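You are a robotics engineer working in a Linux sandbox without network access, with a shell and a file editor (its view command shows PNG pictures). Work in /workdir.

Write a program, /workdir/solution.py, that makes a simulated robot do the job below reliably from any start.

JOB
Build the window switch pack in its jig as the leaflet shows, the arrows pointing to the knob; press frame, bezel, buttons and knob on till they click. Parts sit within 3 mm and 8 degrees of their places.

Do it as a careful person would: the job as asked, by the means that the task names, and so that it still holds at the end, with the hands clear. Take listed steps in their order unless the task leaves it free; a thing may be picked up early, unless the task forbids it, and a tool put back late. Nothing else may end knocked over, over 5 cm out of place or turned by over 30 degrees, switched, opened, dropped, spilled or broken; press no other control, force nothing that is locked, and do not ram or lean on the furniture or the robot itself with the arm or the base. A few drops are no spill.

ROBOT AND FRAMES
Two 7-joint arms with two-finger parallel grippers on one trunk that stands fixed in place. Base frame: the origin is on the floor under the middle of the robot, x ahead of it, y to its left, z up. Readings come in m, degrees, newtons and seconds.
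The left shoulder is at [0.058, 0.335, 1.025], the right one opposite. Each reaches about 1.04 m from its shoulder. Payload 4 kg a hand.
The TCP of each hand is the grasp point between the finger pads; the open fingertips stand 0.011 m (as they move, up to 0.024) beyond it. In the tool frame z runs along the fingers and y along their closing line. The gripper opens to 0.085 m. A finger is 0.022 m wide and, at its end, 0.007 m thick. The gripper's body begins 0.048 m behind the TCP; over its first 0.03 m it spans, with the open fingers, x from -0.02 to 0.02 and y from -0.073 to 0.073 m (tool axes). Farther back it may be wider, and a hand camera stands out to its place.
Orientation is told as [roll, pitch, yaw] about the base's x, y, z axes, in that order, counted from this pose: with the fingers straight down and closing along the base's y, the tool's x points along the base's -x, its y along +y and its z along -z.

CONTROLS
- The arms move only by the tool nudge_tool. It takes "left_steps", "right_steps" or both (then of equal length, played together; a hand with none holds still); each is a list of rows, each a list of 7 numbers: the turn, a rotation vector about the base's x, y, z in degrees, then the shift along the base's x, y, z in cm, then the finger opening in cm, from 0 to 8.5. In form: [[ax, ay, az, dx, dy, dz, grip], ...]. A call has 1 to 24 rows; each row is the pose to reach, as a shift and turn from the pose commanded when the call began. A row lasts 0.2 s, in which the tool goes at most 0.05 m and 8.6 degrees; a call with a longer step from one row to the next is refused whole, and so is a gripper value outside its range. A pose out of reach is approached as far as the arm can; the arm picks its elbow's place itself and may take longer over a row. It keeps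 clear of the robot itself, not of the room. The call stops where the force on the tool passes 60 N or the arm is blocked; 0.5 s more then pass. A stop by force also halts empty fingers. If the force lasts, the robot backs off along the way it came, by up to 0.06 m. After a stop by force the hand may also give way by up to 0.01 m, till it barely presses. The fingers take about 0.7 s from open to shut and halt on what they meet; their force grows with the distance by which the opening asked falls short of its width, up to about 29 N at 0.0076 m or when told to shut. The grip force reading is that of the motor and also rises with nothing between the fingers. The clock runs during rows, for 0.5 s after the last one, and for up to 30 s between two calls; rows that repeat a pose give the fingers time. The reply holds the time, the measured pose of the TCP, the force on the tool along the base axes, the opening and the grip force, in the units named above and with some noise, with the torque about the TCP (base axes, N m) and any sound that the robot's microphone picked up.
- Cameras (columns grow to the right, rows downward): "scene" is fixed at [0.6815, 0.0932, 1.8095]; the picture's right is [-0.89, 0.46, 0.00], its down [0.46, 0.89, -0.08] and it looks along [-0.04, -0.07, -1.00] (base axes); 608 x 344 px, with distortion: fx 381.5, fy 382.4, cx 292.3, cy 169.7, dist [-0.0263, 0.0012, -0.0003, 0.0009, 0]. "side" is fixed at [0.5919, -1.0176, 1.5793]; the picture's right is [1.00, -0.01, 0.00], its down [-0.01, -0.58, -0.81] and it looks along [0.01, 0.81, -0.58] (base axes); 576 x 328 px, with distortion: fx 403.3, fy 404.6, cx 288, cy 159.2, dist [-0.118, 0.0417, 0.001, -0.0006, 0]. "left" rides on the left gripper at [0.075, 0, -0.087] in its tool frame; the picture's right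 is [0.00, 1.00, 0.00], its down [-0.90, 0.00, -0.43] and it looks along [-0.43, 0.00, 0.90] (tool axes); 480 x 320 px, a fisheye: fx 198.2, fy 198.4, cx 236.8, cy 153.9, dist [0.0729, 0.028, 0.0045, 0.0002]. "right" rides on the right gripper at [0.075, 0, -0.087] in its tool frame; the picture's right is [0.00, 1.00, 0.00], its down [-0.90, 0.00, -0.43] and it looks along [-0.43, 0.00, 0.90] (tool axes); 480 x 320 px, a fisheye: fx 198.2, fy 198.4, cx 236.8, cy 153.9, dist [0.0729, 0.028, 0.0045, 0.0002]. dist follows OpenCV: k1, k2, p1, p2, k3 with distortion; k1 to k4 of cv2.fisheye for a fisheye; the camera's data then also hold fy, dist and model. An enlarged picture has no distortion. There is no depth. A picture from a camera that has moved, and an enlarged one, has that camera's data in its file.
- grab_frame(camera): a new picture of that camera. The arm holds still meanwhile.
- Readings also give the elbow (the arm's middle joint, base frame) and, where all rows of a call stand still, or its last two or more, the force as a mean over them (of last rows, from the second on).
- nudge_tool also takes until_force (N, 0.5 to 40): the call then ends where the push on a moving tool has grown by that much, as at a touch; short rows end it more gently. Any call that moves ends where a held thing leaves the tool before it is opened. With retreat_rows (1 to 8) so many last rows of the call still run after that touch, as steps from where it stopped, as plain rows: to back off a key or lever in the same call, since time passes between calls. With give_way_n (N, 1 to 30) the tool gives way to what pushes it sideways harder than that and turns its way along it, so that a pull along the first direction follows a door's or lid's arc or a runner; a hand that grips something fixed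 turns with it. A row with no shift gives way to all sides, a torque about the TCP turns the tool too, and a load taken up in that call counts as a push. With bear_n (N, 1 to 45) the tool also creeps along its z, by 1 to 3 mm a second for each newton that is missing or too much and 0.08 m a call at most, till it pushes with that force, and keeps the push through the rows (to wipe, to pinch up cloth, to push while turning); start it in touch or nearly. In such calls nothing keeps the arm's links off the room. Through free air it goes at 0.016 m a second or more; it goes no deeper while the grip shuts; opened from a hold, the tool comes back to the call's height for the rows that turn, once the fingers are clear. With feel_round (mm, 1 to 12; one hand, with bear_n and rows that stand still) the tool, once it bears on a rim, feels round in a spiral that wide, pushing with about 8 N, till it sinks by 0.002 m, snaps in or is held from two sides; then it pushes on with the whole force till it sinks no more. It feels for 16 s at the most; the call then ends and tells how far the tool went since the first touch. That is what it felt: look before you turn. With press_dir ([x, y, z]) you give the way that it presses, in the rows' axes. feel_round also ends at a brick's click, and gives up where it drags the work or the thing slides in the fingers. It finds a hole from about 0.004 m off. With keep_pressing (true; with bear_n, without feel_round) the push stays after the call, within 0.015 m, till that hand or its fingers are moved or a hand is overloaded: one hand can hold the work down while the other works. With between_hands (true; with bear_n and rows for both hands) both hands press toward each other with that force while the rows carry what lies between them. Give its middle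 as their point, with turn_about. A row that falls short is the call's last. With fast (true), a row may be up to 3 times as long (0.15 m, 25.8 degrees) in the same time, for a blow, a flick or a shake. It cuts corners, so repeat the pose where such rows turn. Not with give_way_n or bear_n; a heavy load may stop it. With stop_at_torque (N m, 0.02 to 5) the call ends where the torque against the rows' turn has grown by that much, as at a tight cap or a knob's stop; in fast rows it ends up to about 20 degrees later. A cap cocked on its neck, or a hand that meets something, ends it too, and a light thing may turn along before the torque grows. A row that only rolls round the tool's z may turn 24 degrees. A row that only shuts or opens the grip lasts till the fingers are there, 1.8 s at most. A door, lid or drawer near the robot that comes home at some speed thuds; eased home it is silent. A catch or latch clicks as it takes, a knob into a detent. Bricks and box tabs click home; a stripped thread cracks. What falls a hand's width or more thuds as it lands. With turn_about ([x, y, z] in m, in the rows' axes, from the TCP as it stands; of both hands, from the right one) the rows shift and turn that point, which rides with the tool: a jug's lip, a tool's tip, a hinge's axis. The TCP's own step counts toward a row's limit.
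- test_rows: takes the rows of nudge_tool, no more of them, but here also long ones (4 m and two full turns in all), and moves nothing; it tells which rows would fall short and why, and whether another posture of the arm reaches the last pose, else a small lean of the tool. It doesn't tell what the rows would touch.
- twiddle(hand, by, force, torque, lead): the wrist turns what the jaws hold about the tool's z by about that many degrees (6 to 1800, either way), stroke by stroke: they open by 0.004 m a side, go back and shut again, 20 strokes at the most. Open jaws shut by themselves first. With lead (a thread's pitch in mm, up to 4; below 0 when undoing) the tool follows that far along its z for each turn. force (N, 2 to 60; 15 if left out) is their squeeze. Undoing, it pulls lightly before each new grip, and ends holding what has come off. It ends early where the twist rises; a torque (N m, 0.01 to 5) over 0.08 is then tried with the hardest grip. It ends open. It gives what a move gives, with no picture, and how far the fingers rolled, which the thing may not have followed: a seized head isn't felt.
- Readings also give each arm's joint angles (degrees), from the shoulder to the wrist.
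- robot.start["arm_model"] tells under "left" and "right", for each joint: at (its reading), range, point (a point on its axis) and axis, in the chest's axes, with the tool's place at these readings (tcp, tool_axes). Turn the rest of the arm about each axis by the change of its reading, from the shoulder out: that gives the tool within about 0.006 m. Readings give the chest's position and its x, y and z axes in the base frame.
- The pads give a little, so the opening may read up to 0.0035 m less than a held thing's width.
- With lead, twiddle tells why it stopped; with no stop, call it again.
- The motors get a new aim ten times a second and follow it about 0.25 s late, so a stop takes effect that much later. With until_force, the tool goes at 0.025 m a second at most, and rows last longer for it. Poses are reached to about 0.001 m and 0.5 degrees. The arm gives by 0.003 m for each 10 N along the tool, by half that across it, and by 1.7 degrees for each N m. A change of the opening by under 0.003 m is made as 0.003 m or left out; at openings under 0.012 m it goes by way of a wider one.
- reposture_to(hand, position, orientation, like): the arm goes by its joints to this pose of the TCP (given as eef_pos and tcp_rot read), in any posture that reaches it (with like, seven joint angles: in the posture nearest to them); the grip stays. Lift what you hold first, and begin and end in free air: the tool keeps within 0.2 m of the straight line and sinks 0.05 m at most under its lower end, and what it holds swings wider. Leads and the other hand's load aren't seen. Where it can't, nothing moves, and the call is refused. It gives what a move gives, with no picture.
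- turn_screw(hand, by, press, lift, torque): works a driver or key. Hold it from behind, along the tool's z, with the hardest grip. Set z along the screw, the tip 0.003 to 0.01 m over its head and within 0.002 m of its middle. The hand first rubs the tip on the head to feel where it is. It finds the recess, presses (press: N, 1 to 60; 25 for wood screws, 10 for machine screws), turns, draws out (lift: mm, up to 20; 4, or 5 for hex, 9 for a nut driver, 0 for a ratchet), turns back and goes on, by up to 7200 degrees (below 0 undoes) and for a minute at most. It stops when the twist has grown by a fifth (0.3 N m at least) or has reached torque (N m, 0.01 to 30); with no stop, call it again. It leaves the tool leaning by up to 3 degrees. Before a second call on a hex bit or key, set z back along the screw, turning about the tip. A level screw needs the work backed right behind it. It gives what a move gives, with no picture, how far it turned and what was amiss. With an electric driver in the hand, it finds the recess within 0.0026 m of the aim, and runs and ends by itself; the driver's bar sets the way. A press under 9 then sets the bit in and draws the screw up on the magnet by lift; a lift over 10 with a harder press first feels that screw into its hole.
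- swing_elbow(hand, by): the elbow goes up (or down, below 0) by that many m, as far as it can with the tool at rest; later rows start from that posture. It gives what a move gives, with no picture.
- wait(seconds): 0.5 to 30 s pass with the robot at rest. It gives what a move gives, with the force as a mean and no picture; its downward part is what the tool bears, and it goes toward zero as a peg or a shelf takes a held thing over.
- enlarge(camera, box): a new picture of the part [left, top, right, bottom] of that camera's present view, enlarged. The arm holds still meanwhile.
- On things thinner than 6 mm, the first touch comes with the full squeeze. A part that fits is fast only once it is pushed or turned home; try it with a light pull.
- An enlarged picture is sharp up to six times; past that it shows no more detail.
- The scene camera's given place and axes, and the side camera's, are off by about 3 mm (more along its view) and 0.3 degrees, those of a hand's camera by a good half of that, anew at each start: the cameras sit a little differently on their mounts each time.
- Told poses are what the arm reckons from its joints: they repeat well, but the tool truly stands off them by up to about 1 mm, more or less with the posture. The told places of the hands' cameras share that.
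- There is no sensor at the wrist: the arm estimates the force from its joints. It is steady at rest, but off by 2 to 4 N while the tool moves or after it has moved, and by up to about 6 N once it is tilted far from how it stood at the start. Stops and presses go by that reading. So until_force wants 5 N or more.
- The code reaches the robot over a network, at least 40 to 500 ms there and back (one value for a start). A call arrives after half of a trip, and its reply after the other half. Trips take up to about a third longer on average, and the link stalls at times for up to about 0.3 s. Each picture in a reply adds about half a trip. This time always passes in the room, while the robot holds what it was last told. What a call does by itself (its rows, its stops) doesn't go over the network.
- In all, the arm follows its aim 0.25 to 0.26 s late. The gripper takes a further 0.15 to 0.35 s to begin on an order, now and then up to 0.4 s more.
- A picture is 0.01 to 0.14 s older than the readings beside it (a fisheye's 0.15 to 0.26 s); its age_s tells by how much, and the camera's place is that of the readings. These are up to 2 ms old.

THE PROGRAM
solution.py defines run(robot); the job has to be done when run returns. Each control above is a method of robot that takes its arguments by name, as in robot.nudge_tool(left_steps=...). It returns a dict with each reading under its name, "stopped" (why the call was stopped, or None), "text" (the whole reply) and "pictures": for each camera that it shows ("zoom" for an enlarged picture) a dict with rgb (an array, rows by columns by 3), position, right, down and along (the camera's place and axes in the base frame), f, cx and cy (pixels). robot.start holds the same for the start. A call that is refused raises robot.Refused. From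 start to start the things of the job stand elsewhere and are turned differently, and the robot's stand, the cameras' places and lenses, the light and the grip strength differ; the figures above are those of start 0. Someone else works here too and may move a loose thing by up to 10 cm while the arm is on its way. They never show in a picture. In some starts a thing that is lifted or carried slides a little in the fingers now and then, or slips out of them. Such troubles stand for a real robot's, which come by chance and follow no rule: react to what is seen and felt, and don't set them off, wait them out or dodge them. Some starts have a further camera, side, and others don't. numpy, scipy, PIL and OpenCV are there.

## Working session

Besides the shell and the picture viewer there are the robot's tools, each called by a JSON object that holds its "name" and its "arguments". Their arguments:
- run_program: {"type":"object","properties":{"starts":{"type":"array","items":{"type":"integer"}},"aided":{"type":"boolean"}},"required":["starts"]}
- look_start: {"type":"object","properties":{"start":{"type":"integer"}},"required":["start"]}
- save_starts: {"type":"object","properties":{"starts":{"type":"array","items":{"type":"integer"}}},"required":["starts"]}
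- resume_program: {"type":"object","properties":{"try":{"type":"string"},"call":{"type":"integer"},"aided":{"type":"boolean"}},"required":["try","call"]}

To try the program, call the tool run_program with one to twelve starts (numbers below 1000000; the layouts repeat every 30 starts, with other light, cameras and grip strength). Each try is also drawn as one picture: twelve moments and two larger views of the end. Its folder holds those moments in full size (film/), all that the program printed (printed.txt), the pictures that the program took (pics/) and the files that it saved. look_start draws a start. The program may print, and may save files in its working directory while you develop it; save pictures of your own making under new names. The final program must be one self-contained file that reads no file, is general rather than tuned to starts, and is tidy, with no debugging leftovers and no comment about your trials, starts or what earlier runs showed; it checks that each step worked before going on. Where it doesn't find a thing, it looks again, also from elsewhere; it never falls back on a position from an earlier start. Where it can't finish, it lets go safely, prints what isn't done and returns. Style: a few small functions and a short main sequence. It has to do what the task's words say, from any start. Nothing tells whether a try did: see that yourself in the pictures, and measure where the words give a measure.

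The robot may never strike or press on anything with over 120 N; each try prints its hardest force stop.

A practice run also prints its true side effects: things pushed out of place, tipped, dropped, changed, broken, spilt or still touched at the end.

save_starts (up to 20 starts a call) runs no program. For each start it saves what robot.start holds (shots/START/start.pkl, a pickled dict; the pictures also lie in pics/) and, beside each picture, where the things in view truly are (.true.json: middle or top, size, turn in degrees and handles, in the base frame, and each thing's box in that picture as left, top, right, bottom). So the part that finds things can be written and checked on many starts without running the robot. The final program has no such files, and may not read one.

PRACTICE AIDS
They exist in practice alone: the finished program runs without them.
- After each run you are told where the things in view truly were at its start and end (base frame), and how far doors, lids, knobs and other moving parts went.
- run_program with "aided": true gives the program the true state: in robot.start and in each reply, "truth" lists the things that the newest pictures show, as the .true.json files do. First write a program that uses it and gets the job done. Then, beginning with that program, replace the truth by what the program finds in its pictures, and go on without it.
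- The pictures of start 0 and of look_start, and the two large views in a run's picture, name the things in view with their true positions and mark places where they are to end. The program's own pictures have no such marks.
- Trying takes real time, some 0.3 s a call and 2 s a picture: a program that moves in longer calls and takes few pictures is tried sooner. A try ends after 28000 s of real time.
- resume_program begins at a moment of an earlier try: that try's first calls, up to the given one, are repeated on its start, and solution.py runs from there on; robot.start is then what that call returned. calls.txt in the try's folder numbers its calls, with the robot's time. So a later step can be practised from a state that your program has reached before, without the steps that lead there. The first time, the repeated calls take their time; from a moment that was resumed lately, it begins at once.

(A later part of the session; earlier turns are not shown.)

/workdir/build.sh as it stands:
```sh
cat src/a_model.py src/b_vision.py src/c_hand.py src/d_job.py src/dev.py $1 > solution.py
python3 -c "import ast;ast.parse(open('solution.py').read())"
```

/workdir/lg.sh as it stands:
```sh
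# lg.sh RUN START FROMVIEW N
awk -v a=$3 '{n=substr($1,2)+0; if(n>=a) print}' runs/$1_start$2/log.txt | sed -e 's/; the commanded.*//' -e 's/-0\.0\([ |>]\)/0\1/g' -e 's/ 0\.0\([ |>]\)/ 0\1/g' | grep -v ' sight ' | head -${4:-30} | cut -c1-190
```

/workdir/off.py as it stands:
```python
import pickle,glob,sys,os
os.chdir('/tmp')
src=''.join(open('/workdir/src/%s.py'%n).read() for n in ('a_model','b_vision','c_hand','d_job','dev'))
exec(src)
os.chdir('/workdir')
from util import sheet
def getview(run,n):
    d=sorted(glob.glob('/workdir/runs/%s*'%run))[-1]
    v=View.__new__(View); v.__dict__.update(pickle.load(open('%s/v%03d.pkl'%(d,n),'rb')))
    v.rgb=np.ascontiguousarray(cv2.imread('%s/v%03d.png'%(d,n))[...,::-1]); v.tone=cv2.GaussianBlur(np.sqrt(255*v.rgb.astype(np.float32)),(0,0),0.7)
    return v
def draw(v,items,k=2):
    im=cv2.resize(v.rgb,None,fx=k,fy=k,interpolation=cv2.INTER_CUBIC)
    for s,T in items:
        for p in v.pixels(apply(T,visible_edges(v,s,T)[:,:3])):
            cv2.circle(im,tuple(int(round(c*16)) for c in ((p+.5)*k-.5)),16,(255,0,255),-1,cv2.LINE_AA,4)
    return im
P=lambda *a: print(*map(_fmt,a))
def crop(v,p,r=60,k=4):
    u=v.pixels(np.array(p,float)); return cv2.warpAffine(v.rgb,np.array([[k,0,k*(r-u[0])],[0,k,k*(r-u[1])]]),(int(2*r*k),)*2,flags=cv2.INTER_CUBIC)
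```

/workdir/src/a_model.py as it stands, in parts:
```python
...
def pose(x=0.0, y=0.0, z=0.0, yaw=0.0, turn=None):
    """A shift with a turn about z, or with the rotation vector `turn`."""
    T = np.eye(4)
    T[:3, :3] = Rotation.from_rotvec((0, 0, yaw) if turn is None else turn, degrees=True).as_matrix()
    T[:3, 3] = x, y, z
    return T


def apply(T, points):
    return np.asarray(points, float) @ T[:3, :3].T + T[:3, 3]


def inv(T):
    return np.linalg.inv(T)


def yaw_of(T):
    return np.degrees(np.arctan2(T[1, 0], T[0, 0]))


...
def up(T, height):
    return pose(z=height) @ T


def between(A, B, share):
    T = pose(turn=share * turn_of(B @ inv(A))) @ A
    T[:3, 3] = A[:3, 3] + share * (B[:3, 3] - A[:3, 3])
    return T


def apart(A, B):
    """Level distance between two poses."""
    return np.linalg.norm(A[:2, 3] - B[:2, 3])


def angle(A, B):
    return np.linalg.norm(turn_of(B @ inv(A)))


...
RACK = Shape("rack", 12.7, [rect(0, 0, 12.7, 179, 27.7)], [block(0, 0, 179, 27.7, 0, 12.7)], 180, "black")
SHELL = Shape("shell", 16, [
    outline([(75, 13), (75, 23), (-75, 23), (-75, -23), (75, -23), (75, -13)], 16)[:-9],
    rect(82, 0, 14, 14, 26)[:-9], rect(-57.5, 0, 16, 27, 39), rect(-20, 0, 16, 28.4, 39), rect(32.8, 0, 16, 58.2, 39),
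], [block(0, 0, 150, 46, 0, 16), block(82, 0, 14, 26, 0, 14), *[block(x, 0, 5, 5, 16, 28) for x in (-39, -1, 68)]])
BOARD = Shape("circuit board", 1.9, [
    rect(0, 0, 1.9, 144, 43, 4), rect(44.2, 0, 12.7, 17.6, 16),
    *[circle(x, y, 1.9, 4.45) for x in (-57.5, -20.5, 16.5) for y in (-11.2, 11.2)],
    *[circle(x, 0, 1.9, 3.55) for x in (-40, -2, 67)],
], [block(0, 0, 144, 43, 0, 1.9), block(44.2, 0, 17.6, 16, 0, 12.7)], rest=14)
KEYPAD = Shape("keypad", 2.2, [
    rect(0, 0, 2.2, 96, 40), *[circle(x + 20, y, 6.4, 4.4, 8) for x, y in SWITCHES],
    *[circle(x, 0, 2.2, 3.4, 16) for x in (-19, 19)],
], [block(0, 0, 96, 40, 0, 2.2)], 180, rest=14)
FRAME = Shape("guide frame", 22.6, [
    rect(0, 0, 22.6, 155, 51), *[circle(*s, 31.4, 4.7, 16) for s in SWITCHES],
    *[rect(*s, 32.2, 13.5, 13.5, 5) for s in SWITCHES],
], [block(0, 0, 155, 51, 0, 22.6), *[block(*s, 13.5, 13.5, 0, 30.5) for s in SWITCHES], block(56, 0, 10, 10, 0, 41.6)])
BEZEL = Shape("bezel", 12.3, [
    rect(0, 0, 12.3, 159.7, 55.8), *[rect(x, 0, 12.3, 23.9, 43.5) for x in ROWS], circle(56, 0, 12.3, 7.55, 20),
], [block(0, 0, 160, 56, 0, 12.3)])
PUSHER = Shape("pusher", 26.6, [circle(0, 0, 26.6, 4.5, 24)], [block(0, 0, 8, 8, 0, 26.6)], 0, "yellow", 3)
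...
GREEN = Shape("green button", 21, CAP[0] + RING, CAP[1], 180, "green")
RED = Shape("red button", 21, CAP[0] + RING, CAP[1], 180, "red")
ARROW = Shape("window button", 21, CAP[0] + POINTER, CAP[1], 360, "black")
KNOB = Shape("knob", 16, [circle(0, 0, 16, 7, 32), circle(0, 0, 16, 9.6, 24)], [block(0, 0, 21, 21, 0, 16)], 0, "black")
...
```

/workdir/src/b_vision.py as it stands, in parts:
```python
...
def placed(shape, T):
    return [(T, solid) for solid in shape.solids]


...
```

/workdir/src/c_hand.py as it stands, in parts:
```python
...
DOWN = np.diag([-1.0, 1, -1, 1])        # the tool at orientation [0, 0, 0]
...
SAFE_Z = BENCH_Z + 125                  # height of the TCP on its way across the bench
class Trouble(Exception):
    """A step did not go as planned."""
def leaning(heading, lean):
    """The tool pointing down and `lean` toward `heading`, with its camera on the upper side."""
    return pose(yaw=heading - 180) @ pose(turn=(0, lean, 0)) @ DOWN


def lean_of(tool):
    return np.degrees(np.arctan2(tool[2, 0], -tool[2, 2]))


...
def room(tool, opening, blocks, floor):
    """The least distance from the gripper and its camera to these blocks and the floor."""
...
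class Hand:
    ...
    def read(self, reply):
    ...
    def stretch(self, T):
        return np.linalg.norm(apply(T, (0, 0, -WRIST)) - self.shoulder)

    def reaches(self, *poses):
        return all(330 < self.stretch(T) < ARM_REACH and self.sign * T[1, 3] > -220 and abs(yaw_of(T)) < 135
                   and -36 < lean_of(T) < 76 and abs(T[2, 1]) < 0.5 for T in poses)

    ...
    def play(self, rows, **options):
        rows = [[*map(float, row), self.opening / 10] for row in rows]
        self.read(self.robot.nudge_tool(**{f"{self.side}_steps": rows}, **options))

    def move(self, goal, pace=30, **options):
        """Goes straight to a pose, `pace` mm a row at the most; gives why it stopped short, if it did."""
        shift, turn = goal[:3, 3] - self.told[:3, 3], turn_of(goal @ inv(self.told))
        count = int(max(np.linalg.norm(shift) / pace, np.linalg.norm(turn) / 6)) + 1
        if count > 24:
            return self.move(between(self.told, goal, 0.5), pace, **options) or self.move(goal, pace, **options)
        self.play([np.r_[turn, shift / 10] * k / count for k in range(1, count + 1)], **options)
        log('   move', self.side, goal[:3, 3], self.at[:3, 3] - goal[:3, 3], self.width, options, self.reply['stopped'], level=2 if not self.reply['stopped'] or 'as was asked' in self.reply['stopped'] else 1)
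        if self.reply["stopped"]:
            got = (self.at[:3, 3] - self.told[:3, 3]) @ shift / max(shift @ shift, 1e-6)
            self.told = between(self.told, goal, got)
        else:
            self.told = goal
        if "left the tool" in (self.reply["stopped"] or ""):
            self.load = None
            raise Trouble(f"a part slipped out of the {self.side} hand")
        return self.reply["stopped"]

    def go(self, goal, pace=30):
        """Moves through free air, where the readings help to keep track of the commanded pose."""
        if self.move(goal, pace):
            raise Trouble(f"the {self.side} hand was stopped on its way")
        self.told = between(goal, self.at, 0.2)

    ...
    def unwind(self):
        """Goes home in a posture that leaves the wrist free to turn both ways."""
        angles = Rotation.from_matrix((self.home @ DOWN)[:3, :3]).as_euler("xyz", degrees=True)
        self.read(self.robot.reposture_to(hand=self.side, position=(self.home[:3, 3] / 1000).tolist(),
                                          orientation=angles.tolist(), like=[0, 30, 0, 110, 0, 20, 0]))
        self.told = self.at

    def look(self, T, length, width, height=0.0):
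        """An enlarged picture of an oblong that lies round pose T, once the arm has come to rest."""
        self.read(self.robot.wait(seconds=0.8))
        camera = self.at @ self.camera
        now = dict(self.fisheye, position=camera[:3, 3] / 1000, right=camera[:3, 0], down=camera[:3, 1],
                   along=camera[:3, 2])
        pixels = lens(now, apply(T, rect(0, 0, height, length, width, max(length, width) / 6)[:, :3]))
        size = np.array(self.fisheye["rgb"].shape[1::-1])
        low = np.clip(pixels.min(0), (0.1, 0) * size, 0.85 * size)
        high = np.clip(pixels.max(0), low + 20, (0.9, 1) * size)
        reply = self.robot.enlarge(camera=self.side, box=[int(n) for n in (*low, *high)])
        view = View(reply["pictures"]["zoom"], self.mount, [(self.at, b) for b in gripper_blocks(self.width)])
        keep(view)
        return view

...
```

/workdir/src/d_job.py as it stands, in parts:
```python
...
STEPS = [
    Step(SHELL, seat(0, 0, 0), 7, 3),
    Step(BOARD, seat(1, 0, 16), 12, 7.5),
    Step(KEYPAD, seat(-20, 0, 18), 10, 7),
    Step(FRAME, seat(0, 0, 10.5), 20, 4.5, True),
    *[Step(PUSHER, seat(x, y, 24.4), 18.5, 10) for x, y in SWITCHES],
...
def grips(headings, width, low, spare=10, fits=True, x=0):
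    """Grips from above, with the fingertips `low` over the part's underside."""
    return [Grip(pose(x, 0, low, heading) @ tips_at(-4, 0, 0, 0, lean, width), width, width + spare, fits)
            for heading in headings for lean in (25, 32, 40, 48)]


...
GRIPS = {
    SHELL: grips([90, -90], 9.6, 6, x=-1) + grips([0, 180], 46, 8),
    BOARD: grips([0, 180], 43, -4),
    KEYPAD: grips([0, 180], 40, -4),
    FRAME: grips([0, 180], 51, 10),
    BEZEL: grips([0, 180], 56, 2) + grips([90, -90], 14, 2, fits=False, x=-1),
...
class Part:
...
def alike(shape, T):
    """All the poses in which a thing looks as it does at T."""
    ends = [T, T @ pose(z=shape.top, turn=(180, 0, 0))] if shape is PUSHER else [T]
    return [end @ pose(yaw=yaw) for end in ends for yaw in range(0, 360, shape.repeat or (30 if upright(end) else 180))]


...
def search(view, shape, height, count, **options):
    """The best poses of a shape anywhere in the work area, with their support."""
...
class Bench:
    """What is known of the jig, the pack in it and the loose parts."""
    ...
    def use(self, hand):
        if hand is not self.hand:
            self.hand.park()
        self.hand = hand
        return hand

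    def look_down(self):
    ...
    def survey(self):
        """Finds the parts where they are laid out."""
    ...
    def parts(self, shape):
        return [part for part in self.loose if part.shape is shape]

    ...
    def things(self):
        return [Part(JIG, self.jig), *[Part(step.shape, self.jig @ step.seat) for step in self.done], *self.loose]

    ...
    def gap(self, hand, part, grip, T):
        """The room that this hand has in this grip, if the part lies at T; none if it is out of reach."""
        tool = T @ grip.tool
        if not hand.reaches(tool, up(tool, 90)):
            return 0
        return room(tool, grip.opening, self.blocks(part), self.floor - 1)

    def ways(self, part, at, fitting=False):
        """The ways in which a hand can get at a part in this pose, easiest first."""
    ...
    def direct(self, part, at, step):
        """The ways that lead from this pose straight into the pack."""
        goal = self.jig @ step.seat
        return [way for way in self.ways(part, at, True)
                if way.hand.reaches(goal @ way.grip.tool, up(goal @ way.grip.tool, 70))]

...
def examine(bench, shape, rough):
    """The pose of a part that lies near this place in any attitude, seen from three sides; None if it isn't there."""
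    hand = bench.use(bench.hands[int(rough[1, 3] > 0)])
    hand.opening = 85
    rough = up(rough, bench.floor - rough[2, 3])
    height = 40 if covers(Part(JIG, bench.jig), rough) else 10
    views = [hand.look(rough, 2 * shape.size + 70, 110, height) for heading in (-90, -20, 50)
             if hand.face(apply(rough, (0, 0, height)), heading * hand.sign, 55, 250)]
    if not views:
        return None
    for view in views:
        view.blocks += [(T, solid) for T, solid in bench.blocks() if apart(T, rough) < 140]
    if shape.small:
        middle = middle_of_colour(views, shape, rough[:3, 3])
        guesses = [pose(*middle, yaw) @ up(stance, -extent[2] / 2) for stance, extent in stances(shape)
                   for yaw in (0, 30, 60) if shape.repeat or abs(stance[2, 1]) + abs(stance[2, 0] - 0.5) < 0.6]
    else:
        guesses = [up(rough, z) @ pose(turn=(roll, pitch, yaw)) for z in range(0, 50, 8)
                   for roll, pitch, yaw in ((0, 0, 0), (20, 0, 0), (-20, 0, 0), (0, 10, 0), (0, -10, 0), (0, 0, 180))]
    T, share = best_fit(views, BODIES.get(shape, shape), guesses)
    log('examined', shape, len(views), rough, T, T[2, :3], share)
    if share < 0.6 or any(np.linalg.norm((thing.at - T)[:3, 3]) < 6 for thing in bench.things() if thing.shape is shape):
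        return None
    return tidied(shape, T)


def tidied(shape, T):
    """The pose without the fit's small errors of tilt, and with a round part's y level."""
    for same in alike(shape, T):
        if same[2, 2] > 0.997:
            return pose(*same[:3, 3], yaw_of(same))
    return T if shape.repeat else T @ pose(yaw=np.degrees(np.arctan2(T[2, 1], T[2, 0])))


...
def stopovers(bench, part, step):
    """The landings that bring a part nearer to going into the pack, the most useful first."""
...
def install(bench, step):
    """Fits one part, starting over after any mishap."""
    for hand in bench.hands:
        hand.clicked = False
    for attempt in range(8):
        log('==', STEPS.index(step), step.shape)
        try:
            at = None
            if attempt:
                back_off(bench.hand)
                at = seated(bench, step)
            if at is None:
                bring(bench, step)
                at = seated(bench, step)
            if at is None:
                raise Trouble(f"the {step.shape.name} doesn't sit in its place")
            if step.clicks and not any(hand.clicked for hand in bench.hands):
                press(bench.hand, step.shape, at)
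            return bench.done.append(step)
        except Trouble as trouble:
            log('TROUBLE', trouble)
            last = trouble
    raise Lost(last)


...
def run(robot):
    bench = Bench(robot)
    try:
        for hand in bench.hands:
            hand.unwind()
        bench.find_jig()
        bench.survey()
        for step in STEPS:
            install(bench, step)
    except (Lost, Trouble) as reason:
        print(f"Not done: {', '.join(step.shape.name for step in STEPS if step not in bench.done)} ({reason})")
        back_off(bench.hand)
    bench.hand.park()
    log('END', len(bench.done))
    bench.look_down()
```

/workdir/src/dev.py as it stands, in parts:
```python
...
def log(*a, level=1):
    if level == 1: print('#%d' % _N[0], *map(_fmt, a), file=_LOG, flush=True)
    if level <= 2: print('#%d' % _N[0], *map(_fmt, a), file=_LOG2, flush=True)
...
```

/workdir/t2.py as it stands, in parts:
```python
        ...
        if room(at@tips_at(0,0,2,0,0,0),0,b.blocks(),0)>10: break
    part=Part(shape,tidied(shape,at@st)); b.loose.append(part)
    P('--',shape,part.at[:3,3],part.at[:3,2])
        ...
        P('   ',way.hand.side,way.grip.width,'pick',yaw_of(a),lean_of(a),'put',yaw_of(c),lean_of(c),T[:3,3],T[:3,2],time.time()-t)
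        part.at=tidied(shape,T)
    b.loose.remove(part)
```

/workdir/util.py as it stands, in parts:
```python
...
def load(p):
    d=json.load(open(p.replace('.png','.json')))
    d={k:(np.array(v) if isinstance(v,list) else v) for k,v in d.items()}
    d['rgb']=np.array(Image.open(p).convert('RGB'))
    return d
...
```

View /workdir/my/d.png

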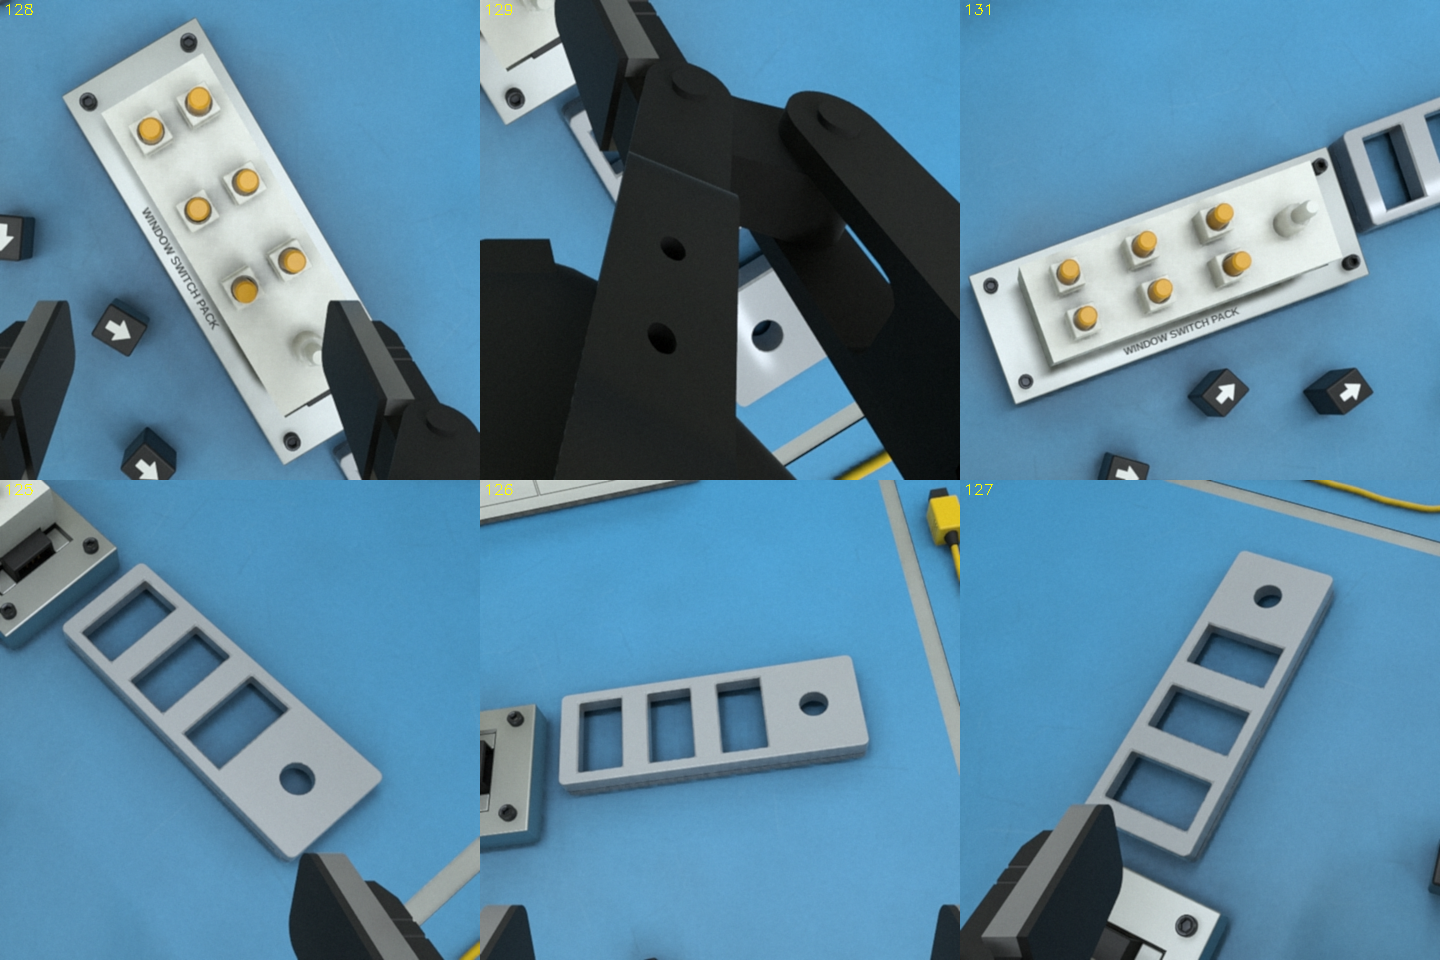

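```bash
cd /workdir && python3 - <<'E'
import re,glob
for d in sorted(glob.glob('runs/019*')):
    prev=''; bad=False; k=0
    for l in open(d+'/log2.txt'):
        m=re.search(r'move (\w+) \[(.*?)\] \[(.*?)\] (\S+) \{\} None',l)
        if m:
            e=max(abs(float(x)) for x in m.group(3).split())
            if e>4 and not bad and k<3: print(d[9:],prev[:100].strip(),'\n      ->',l[:90].strip()); k+=1
            bad=e>2.5 if bad else e>4
        prev=l
E
grep -E "^#(7[4-8]) " runs/019_start105/log.txt | cut -c1-170
cat > t3.py <<'E'
exec(open('/workdir/off.py').read())
import time,types
robot=types.SimpleNamespace(start=pickle.load(open('shots/14/start.pkl','rb')))
b=Bench(robot)
v=getview('019_start104',12)
b.look_down=lambda: setattr(b,'view',v) or v
b.jig=pose(715,40,719.5,-90); b.floor=b.jig[2,3]
b.survey()
P([(p.shape,p.at) for p in b.loose])
part=b.parts(BOARD)[0]
for g in GRIPS[BOARD]:
    t=part.at@g.tool; h=b.hands[1]
    P(yaw_of(t),lean_of(t),h.stretch(t),h.reaches(t),b.gap(h,part,g,part.at),[ (th.shape,room(t,g.opening,placed(th.shape,th.at),0)) for th in b.things() if th is not part and room(t,g.opening,placed(th.shape,th.at),0)<3])
E
python3 t3.py
```

```text
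start102 #32 press <-0.3 0.7 -0.6|-0.0 0.2 -0.2> [0.10 0.10 1.10] 
      -> #32    move right [715.39 44.92 783.92] [0.81 0.38 6.18] 0.00 {} None
start102 #58    move left [450.00 450.00 980.00] [-0.80 0.10 0.00] 33.50 {} None 
      -> #59    move left [662.85 239.74 845.00] [-102.95 101.26 64.70] 85.30 {} None
start102 #71    move right [450.00 -450.00 980.00] [-0.20 -0.30 0.20] 85.00 {} None 
      -> #71    move left [553.46 129.74 934.69] [-41.86 40.96 30.01] 85.30 {} None
start103 #32 press <-0.3 0.7 0.3|0.3 -0.1 -0.0> [-1.20 0.20 3.20] 
      -> #32    move right [714.30 44.24 783.34] [0.90 0.46 7.06] 0.00 {} None
start103 #65 shift left <589.1 150.6 725.3|-91.1 -52.9 -90.1> [1.00 0.00 -0.01] <640.0 140.0 719.6|0.0 0.0 89 
      -> #65    move left [603.07 175.06 845.00] [-83.17 149.64 72.80] 17.50 {} None
start105 #43 press <-0.4 0.3 -0.1|0.0 -0.1 -0.0> [-0.60 0.30 2.90] 
      -> #43    move right [715.34 43.25 782.77] [0.76 0.65 6.63] 0.00 {} None
start105 #92 search bezel [[<728.7 -167.4 755.9|-0.0 -0.0 -89.1> 0.53] [<712.4 44.9 755.9|-0.0 -0.0 -89.8> 0. 
      -> #92    move right [730.73 -255.76 845.00] [-145.93 -100.24 69.50] 85.30 {} None
start106 #32 press <0.3 -0.2 -0.2|0.1 -0.1 -0.3> [-1.10 -0.40 3.50] 
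      -> #32    move right [714.10 44.40 783.46] [0.20 0.30 6.44] 0.00 {} None
start106 #64    move left [450.00 450.00 980.00] [-0.90 0.00 -0.40] 41.60 {} None 
      -> #65    move left [658.39 168.30 845.00] [-89.69 120.30 57.90] 84.80 {} None
start106 #93    move right [450.00 -450.00 980.00] [0.50 -0.90 0.00] 18.20 {} None 
      -> #93    move left [621.55 137.15 845.00] [-57.15 93.35 46.40] 85.10 {} None
start107 #42 press <-0.2 0.3 -0.4|0.2 0.1 -0.2> [-0.80 -0.70 2.00] 
      -> #42    move right [713.42 45.36 783.30] [0.58 0.64 6.30] 0.00 {} None
start107 #63    move left [450.00 450.00 980.00] [-0.90 0.00 -0.80] 8.00 {} None 
      -> #64    move left [602.20 408.62 845.00] [-83.70 23.28 74.30] 85.10 {} None
start107 #104    move left [450.00 450.00 980.00] [-1.90 -0.50 1.60] 25.90 {} None 
      -> #105    move left [606.70 414.62 845.00] [-86.70 18.68 74.30] 85.10 {} None
#74 locate pusher left [[<0.3 -0.4 0.3|0.0 0.0 -0.0> 1.00]]
#74 == 10 bezel
#75 shift right <798.1 -183.0 719.9|-0.0 0.0 -95.8> [0.00 -0.00 1.00] <730.0 -160.0 719.9|0.0 0.0 -89.8> [0.00 0.00 1.00]
#76 locate bezel right [[<1.4 -0.7 -0.0|0.0 -0.0 -0.1> 0.68]]
#76 down <793.2 -182.9 748.5|174.3 -9.0 38.6> 25.00 [-0.18 -0.23 -0.43] 625.75 [0.40 -0.30 1.30]
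#76 grip 14 13.90 22.10
#76    move right [725.72 -159.02 744.56] [-0.12 -0.18 14.04] 6.10 {'until_force': 6} stopped in row 1 (right hand): the held thing left the tool; the commanded pose is n
#76 TROUBLE a part slipped out of the right hand
#76 == 10 bezel
#77 sight right <0.4 0.0 -1.8|-0.0 0.0 -0.1> 0.75
#78 locate bezel right []
[[rack <548.5 238.2 719.5|-0.0 0.0 88.6>] [shell <826.9 250.5 719.5|-0.0 -0.0 -90.3>] [circuit board <742.7 257.4 733.5|-0.0 -0.0 -105.6>] [keypad <666.2 279.9 733.5|-0.0 -0.0 74.4>] [guide frame <692.2 -200.8 719.5|-0.0 -0.0 -101.2>] [bezel <813.6 -139.2 719.5|-0.0 -0.0 -83.6>] [pusher <547.7 223.1 722.5|-0.0 0.0 0.0>] [pusher <547.0 193.2 722.5|-0.0 0.0 0.0>] [pusher <549.4 282.9 722.5|-0.0 0.0 0.0>] [pusher <546.2 163.4 722.5|-0.0 0.0 0.0>] [pusher <550.0 312.8 722.5|-0.0 0.0 0.0>] [pusher <548.5 253.0 722.5|-0.0 0.0 0.0>] [knob <545.5 -148.5 719.5|-0.0 -0.0 -0.0>] [green button <600.3 -223.2 719.5|-0.0 0.0 59.9>] [red button <541.0 -16.1 719.5|-0.0 -0.0 -43.5>] [window button <654.6 -56.6 719.5|0.0 -0.0 -116.6>] [window button <561.8 29.7 719.5|-0.0 0.0 -82.3>] [window button <608.5 106.1 719.5|-0.0 -0.0 -88.2>] [window button <653.6 132.5 719.5|0.0 -0.0 -53.4>]]
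-105.57 25.00 723.95 False 0 []
-105.57 32.00 736.94 False 0 []
-105.57 40.00 753.11 False 0 []
-105.57 48.00 770.29 False 0 []
74.43 25.00 681.86 True 12.62 []
74.43 32.00 684.07 True 12.52 []
74.43 40.00 689.30 True 12.37 []
74.43 48.00 697.25 True 12.20 []
```

```bash
cd /workdir
python3 - <<'E'
p='src/c_hand.py'; s=open(p).read()
i=s.index("    def go(self"); j=s.index("    def look(self")
s=s[:i]+'''    def arrives(self, goal, pace=30):
        """Moves through free air, where the readings help to keep track of the commanded pose."""
        if self.move(goal, pace):
            raise Trouble(f"the {self.side} hand was stopped on its way")
        there = np.linalg.norm((goal - self.at)[:3, 3]) < 5 and angle(goal, self.at) < 3
        log('! short', self.side, goal, self.at, yaw_of(goal), lean_of(goal), self.reply[f"{self.side}_joint angles"], level=3 if there else 1)
        self.told = between(goal, self.at, 0.2 if there else 1)
        return there

    def go(self, goal, pace=30):
        if not self.arrives(goal, pace):
            raise Trouble(f"the {self.side} hand falls short")

    def jaws(self, opening):
        self.opening = float(np.clip(opening, 0, 85))
        self.play(np.zeros((3, 6)))

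    def reposture(self, goal):
        """Goes to a pose by the joints, in a posture that leaves the wrist free to turn both ways."""
        angles = Rotation.from_matrix((goal @ DOWN)[:3, :3]).as_euler("xyz", degrees=True)
        self.read(self.robot.reposture_to(hand=self.side, position=(goal[:3, 3] / 1000).tolist(),
                                          orientation=angles.tolist(), like=[0, 30, 0, 110, 0, 20, 0]))
        self.told = self.at
        log('reposture', self.side, self.at, self.reply[f"{self.side}_joint angles"], self.reply['stopped'])

    def travel(self, goal):
        """Rises to a safe height, crosses over and sinks to the goal."""
        if apart(goal, self.at) > 45 or angle(goal, self.at) > 20:
            if self.told[2, 3] < SAFE_Z - 3:
                self.go(at_least(self.told, SAFE_Z))
            if abs(yaw_of(goal) - yaw_of(self.at)) > 150:      # the wrist can't go round the back
                self.arrives(pose(*(goal + self.at)[:2, 3] / 2, SAFE_Z) @ leaning(0, 25))
            if not self.arrives(at_least(goal, SAFE_Z)):
                self.arrives(at_least(self.told, SAFE_Z + 75))
                self.reposture(at_least(goal, SAFE_Z + 75))
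            elif goal[2, 3] > SAFE_Z:
                return
        self.go(goal)

    def park(self):
        if apart(self.at, self.home) > 10:
            self.travel(self.home)
        if np.abs(self.reply[f"{self.side}_joint angles"])[[2, 4, 6]].max() > 90:
            self.reposture(self.home)

'''+s[j:]
s=s.replace("        if self.reply[\"stopped\"]:\n            got","        if self.reply[\"stopped\"]:\n            got")
open(p,'w').write(s)
p='src/a_model.py'; s=open(p).read()
s=s.replace('''def between(A''','''def at_least(T, height):
    return up(T, max(0, height - T[2, 3]))


def between(A''')
open(p,'w').write(s)
p='src/d_job.py'; s=open(p).read()
s=s.replace("for lean in (25, 32, 40, 48)]","for lean in (10, 17, 25, 32, 40, 48)]")
s=s.replace("            hand.unwind()\n","            hand.reposture(hand.home)\n")
s=s.replace("    return tidied(shape, T)\n","    return tidied(shape, T, bench.floor)\n")
s=s.replace('''def tidied(shape, T):
    """The pose without the fit's small errors of tilt, and with a round part's y level."""
    for same in alike(shape, T):
        if same[2, 2] > 0.997:
            return pose(*same[:3, 3], yaw_of(same))''','''def tidied(shape, T, floor):
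    """The pose without the fit's small errors of tilt and height, and with a round part's y level."""
    for same in alike(shape, T):
        if same[2, 2] > 0.997:
            return pose(*same[:2, 3], same[2, 3] if same[2, 3] > floor + 2 else floor, yaw_of(same))''')
s=s.replace('''    if not views:
        return None
''','''    hand.park()
    if not views:
        return None
''')
s=s.replace("        except Trouble as trouble:","        except (Trouble, bench.robot.Refused) as trouble:")
s=s.replace("    except (Lost, Trouble) as reason:","    except (Lost, Trouble, robot.Refused) as reason:")
open(p,'w').write(s)
E
sed -i 's/tidied(shape,at@st)/tidied(shape,at@st,b.floor)/; s/tidied(shape,T)/tidied(shape,T,b.floor)/' t2.py
python3 - <<'E'
import json,glob
t=json.load(open(glob.glob('/workdir/shots/14/pics/*scene*.true.json')[0]))
print(str(t)[:700])
E
```

```text
{'time_s': 0.0, 'things': [{'name': 'black base shell', 'centre': [0.826, 0.245, 0.734], 'size': [0.164, 0.046, 0.028], 'yaw': -90.0, 'tilt': 0, 'foot_top_z': [0.72, 0.748], 'box': [166, 118, 219, 159]}, {'name': 'green circuit board', 'centre': [0.742, 0.258, 0.74], 'size': [0.144, 0.043, 0.013], 'yaw': -105.0, 'tilt': 0, 'foot_top_z': [0.734, 0.747], 'box': [179, 146, 230, 176]}, {'name': 'grey keypad', 'centre': [0.665, 0.28, 0.737], 'size': [0.096, 0.04, 0.006], 'yaw': -105.0, 'tilt': 0, 'foot_top_z': [0.734, 0.74], 'box': [195, 173, 230, 197]}, {'name': 'yellow pusher', 'centre': [0.549, 0.312, 0.736], 'size': [0.009, 0.009, 0.027], 'yaw': -91.0, 'tilt': 0, 'foot_top_z': [0.723, 0.75]},
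```

```bash
cd /workdir && cat > t4.py <<'E'
exec(open('/workdir/off.py').read())
import time,types,json
N={'black base shell':(SHELL,7),'green circuit board':(BOARD,0),'grey keypad':(KEYPAD,0),'yellow pusher':(PUSHER,0),'white guide frame':(FRAME,0),'silver bezel':(BEZEL,0),'red lock button':(RED,0),'green unlock button':(GREEN,0),'black window button':(ARROW,0),'round mirror knob':(KNOB,0),'pusher holder':(RACK,0)}
for s in range(30):
    robot=types.SimpleNamespace(start=pickle.load(open('shots/%d/start.pkl'%s,'rb')))
    b=Bench(robot); b.jig=pose(715,40,720,-90)
    for f in glob.glob('shots/%d/pics/*.true.json'%s):
        for t in json.load(open(f))['things']:
            if t['name'] in N:
                sh,dx=N[t['name']]; T=pose(1e3*t['centre'][0],1e3*t['centre'][1],720+sh.rest,t['yaw'])@pose(-dx)
                if all(apart(T,p.at)>3 or p.shape is not sh for p in b.loose): b.loose.append(Part(sh,T))
    def free(part):
        half=np.array([22,22]) if part.shape.small else part.shape.solids[0][1,:2]
        grid=np.stack(np.meshgrid(*[np.arange(-h-8,h+9,4) for h in half],[0]),-1).reshape(-1,3)
        for T in sorted([pose(x,y,720,-90+t) for x,y,t in product(range(560,740,10),range(-240,100,10),(0,-20,20))],key=lambda T:apart(T,part.at)):
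            g=apply(T,grid)
            if not any(np.all(abs(apply(inv(th.at),g)[:,:2])<th.shape.solids[0][1,:2],1).any() for th in b.things()): yield T
    b.free_spots=free
    out=[]
    for step in STEPS:
        parts=b.parts(step.shape)
        if parts:
            ways=[w for p in parts for w in b.direct(p,p.at,step)]
            if ways:
                w=min(ways,key=lambda w:w.cost); b.loose.remove(w.part); t=w.at@w.grip.tool
                if abs(lean_of(t)-25)>1 or len(ways)<3: out.append('%s:%s%d(%d)'%(step.shape.name[:6],w.hand.side[0],round(lean_of(t)),len(ways)))
            else:
                r=next(stopovers(b,parts[0],step),None); out.append('%s:%s'%(step.shape.name[:6],'shift' if r else 'NONE!!')); b.loose.remove(parts[0])
        b.done.append(step)
    print(s,*out)
E
timeout 570 python3 t4.py
```

```text
0 bezel:shift window:l32(10)
1 bezel:shift window:shift
2 bezel:shift window:r32(11)
3 bezel:l48(1)
4 bezel:shift
5 bezel:l48(1) window:r32(11)
6 bezel:shift
7 bezel:shift window:l40(10)
8 bezel:shift window:l32(11)
9 bezel:shift window:r48(8)
10 bezel:r40(2) green :shift red bu:r48(9)
11 bezel:shift
12 bezel:shift
13 bezel:shift window:shift
14 circui:l10(1) bezel:shift window:r32(19) window:l48(6)
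15 bezel:shift
16 bezel:shift
17 bezel:shift
18 bezel:r32(3)
19 bezel:shift
20 circui:l10(1) bezel:shift window:r40(21) window:l40(10)
21 bezel:r40(2) window:l48(4)
22 bezel:shift
23 bezel:shift red bu:r40(4) window:shift
24 bezel:shift
25 bezel:shift
26 circui:NONE!! bezel:shift
27 bezel:shift green :r32(8)
28 bezel:shift
29 bezel:shift
```

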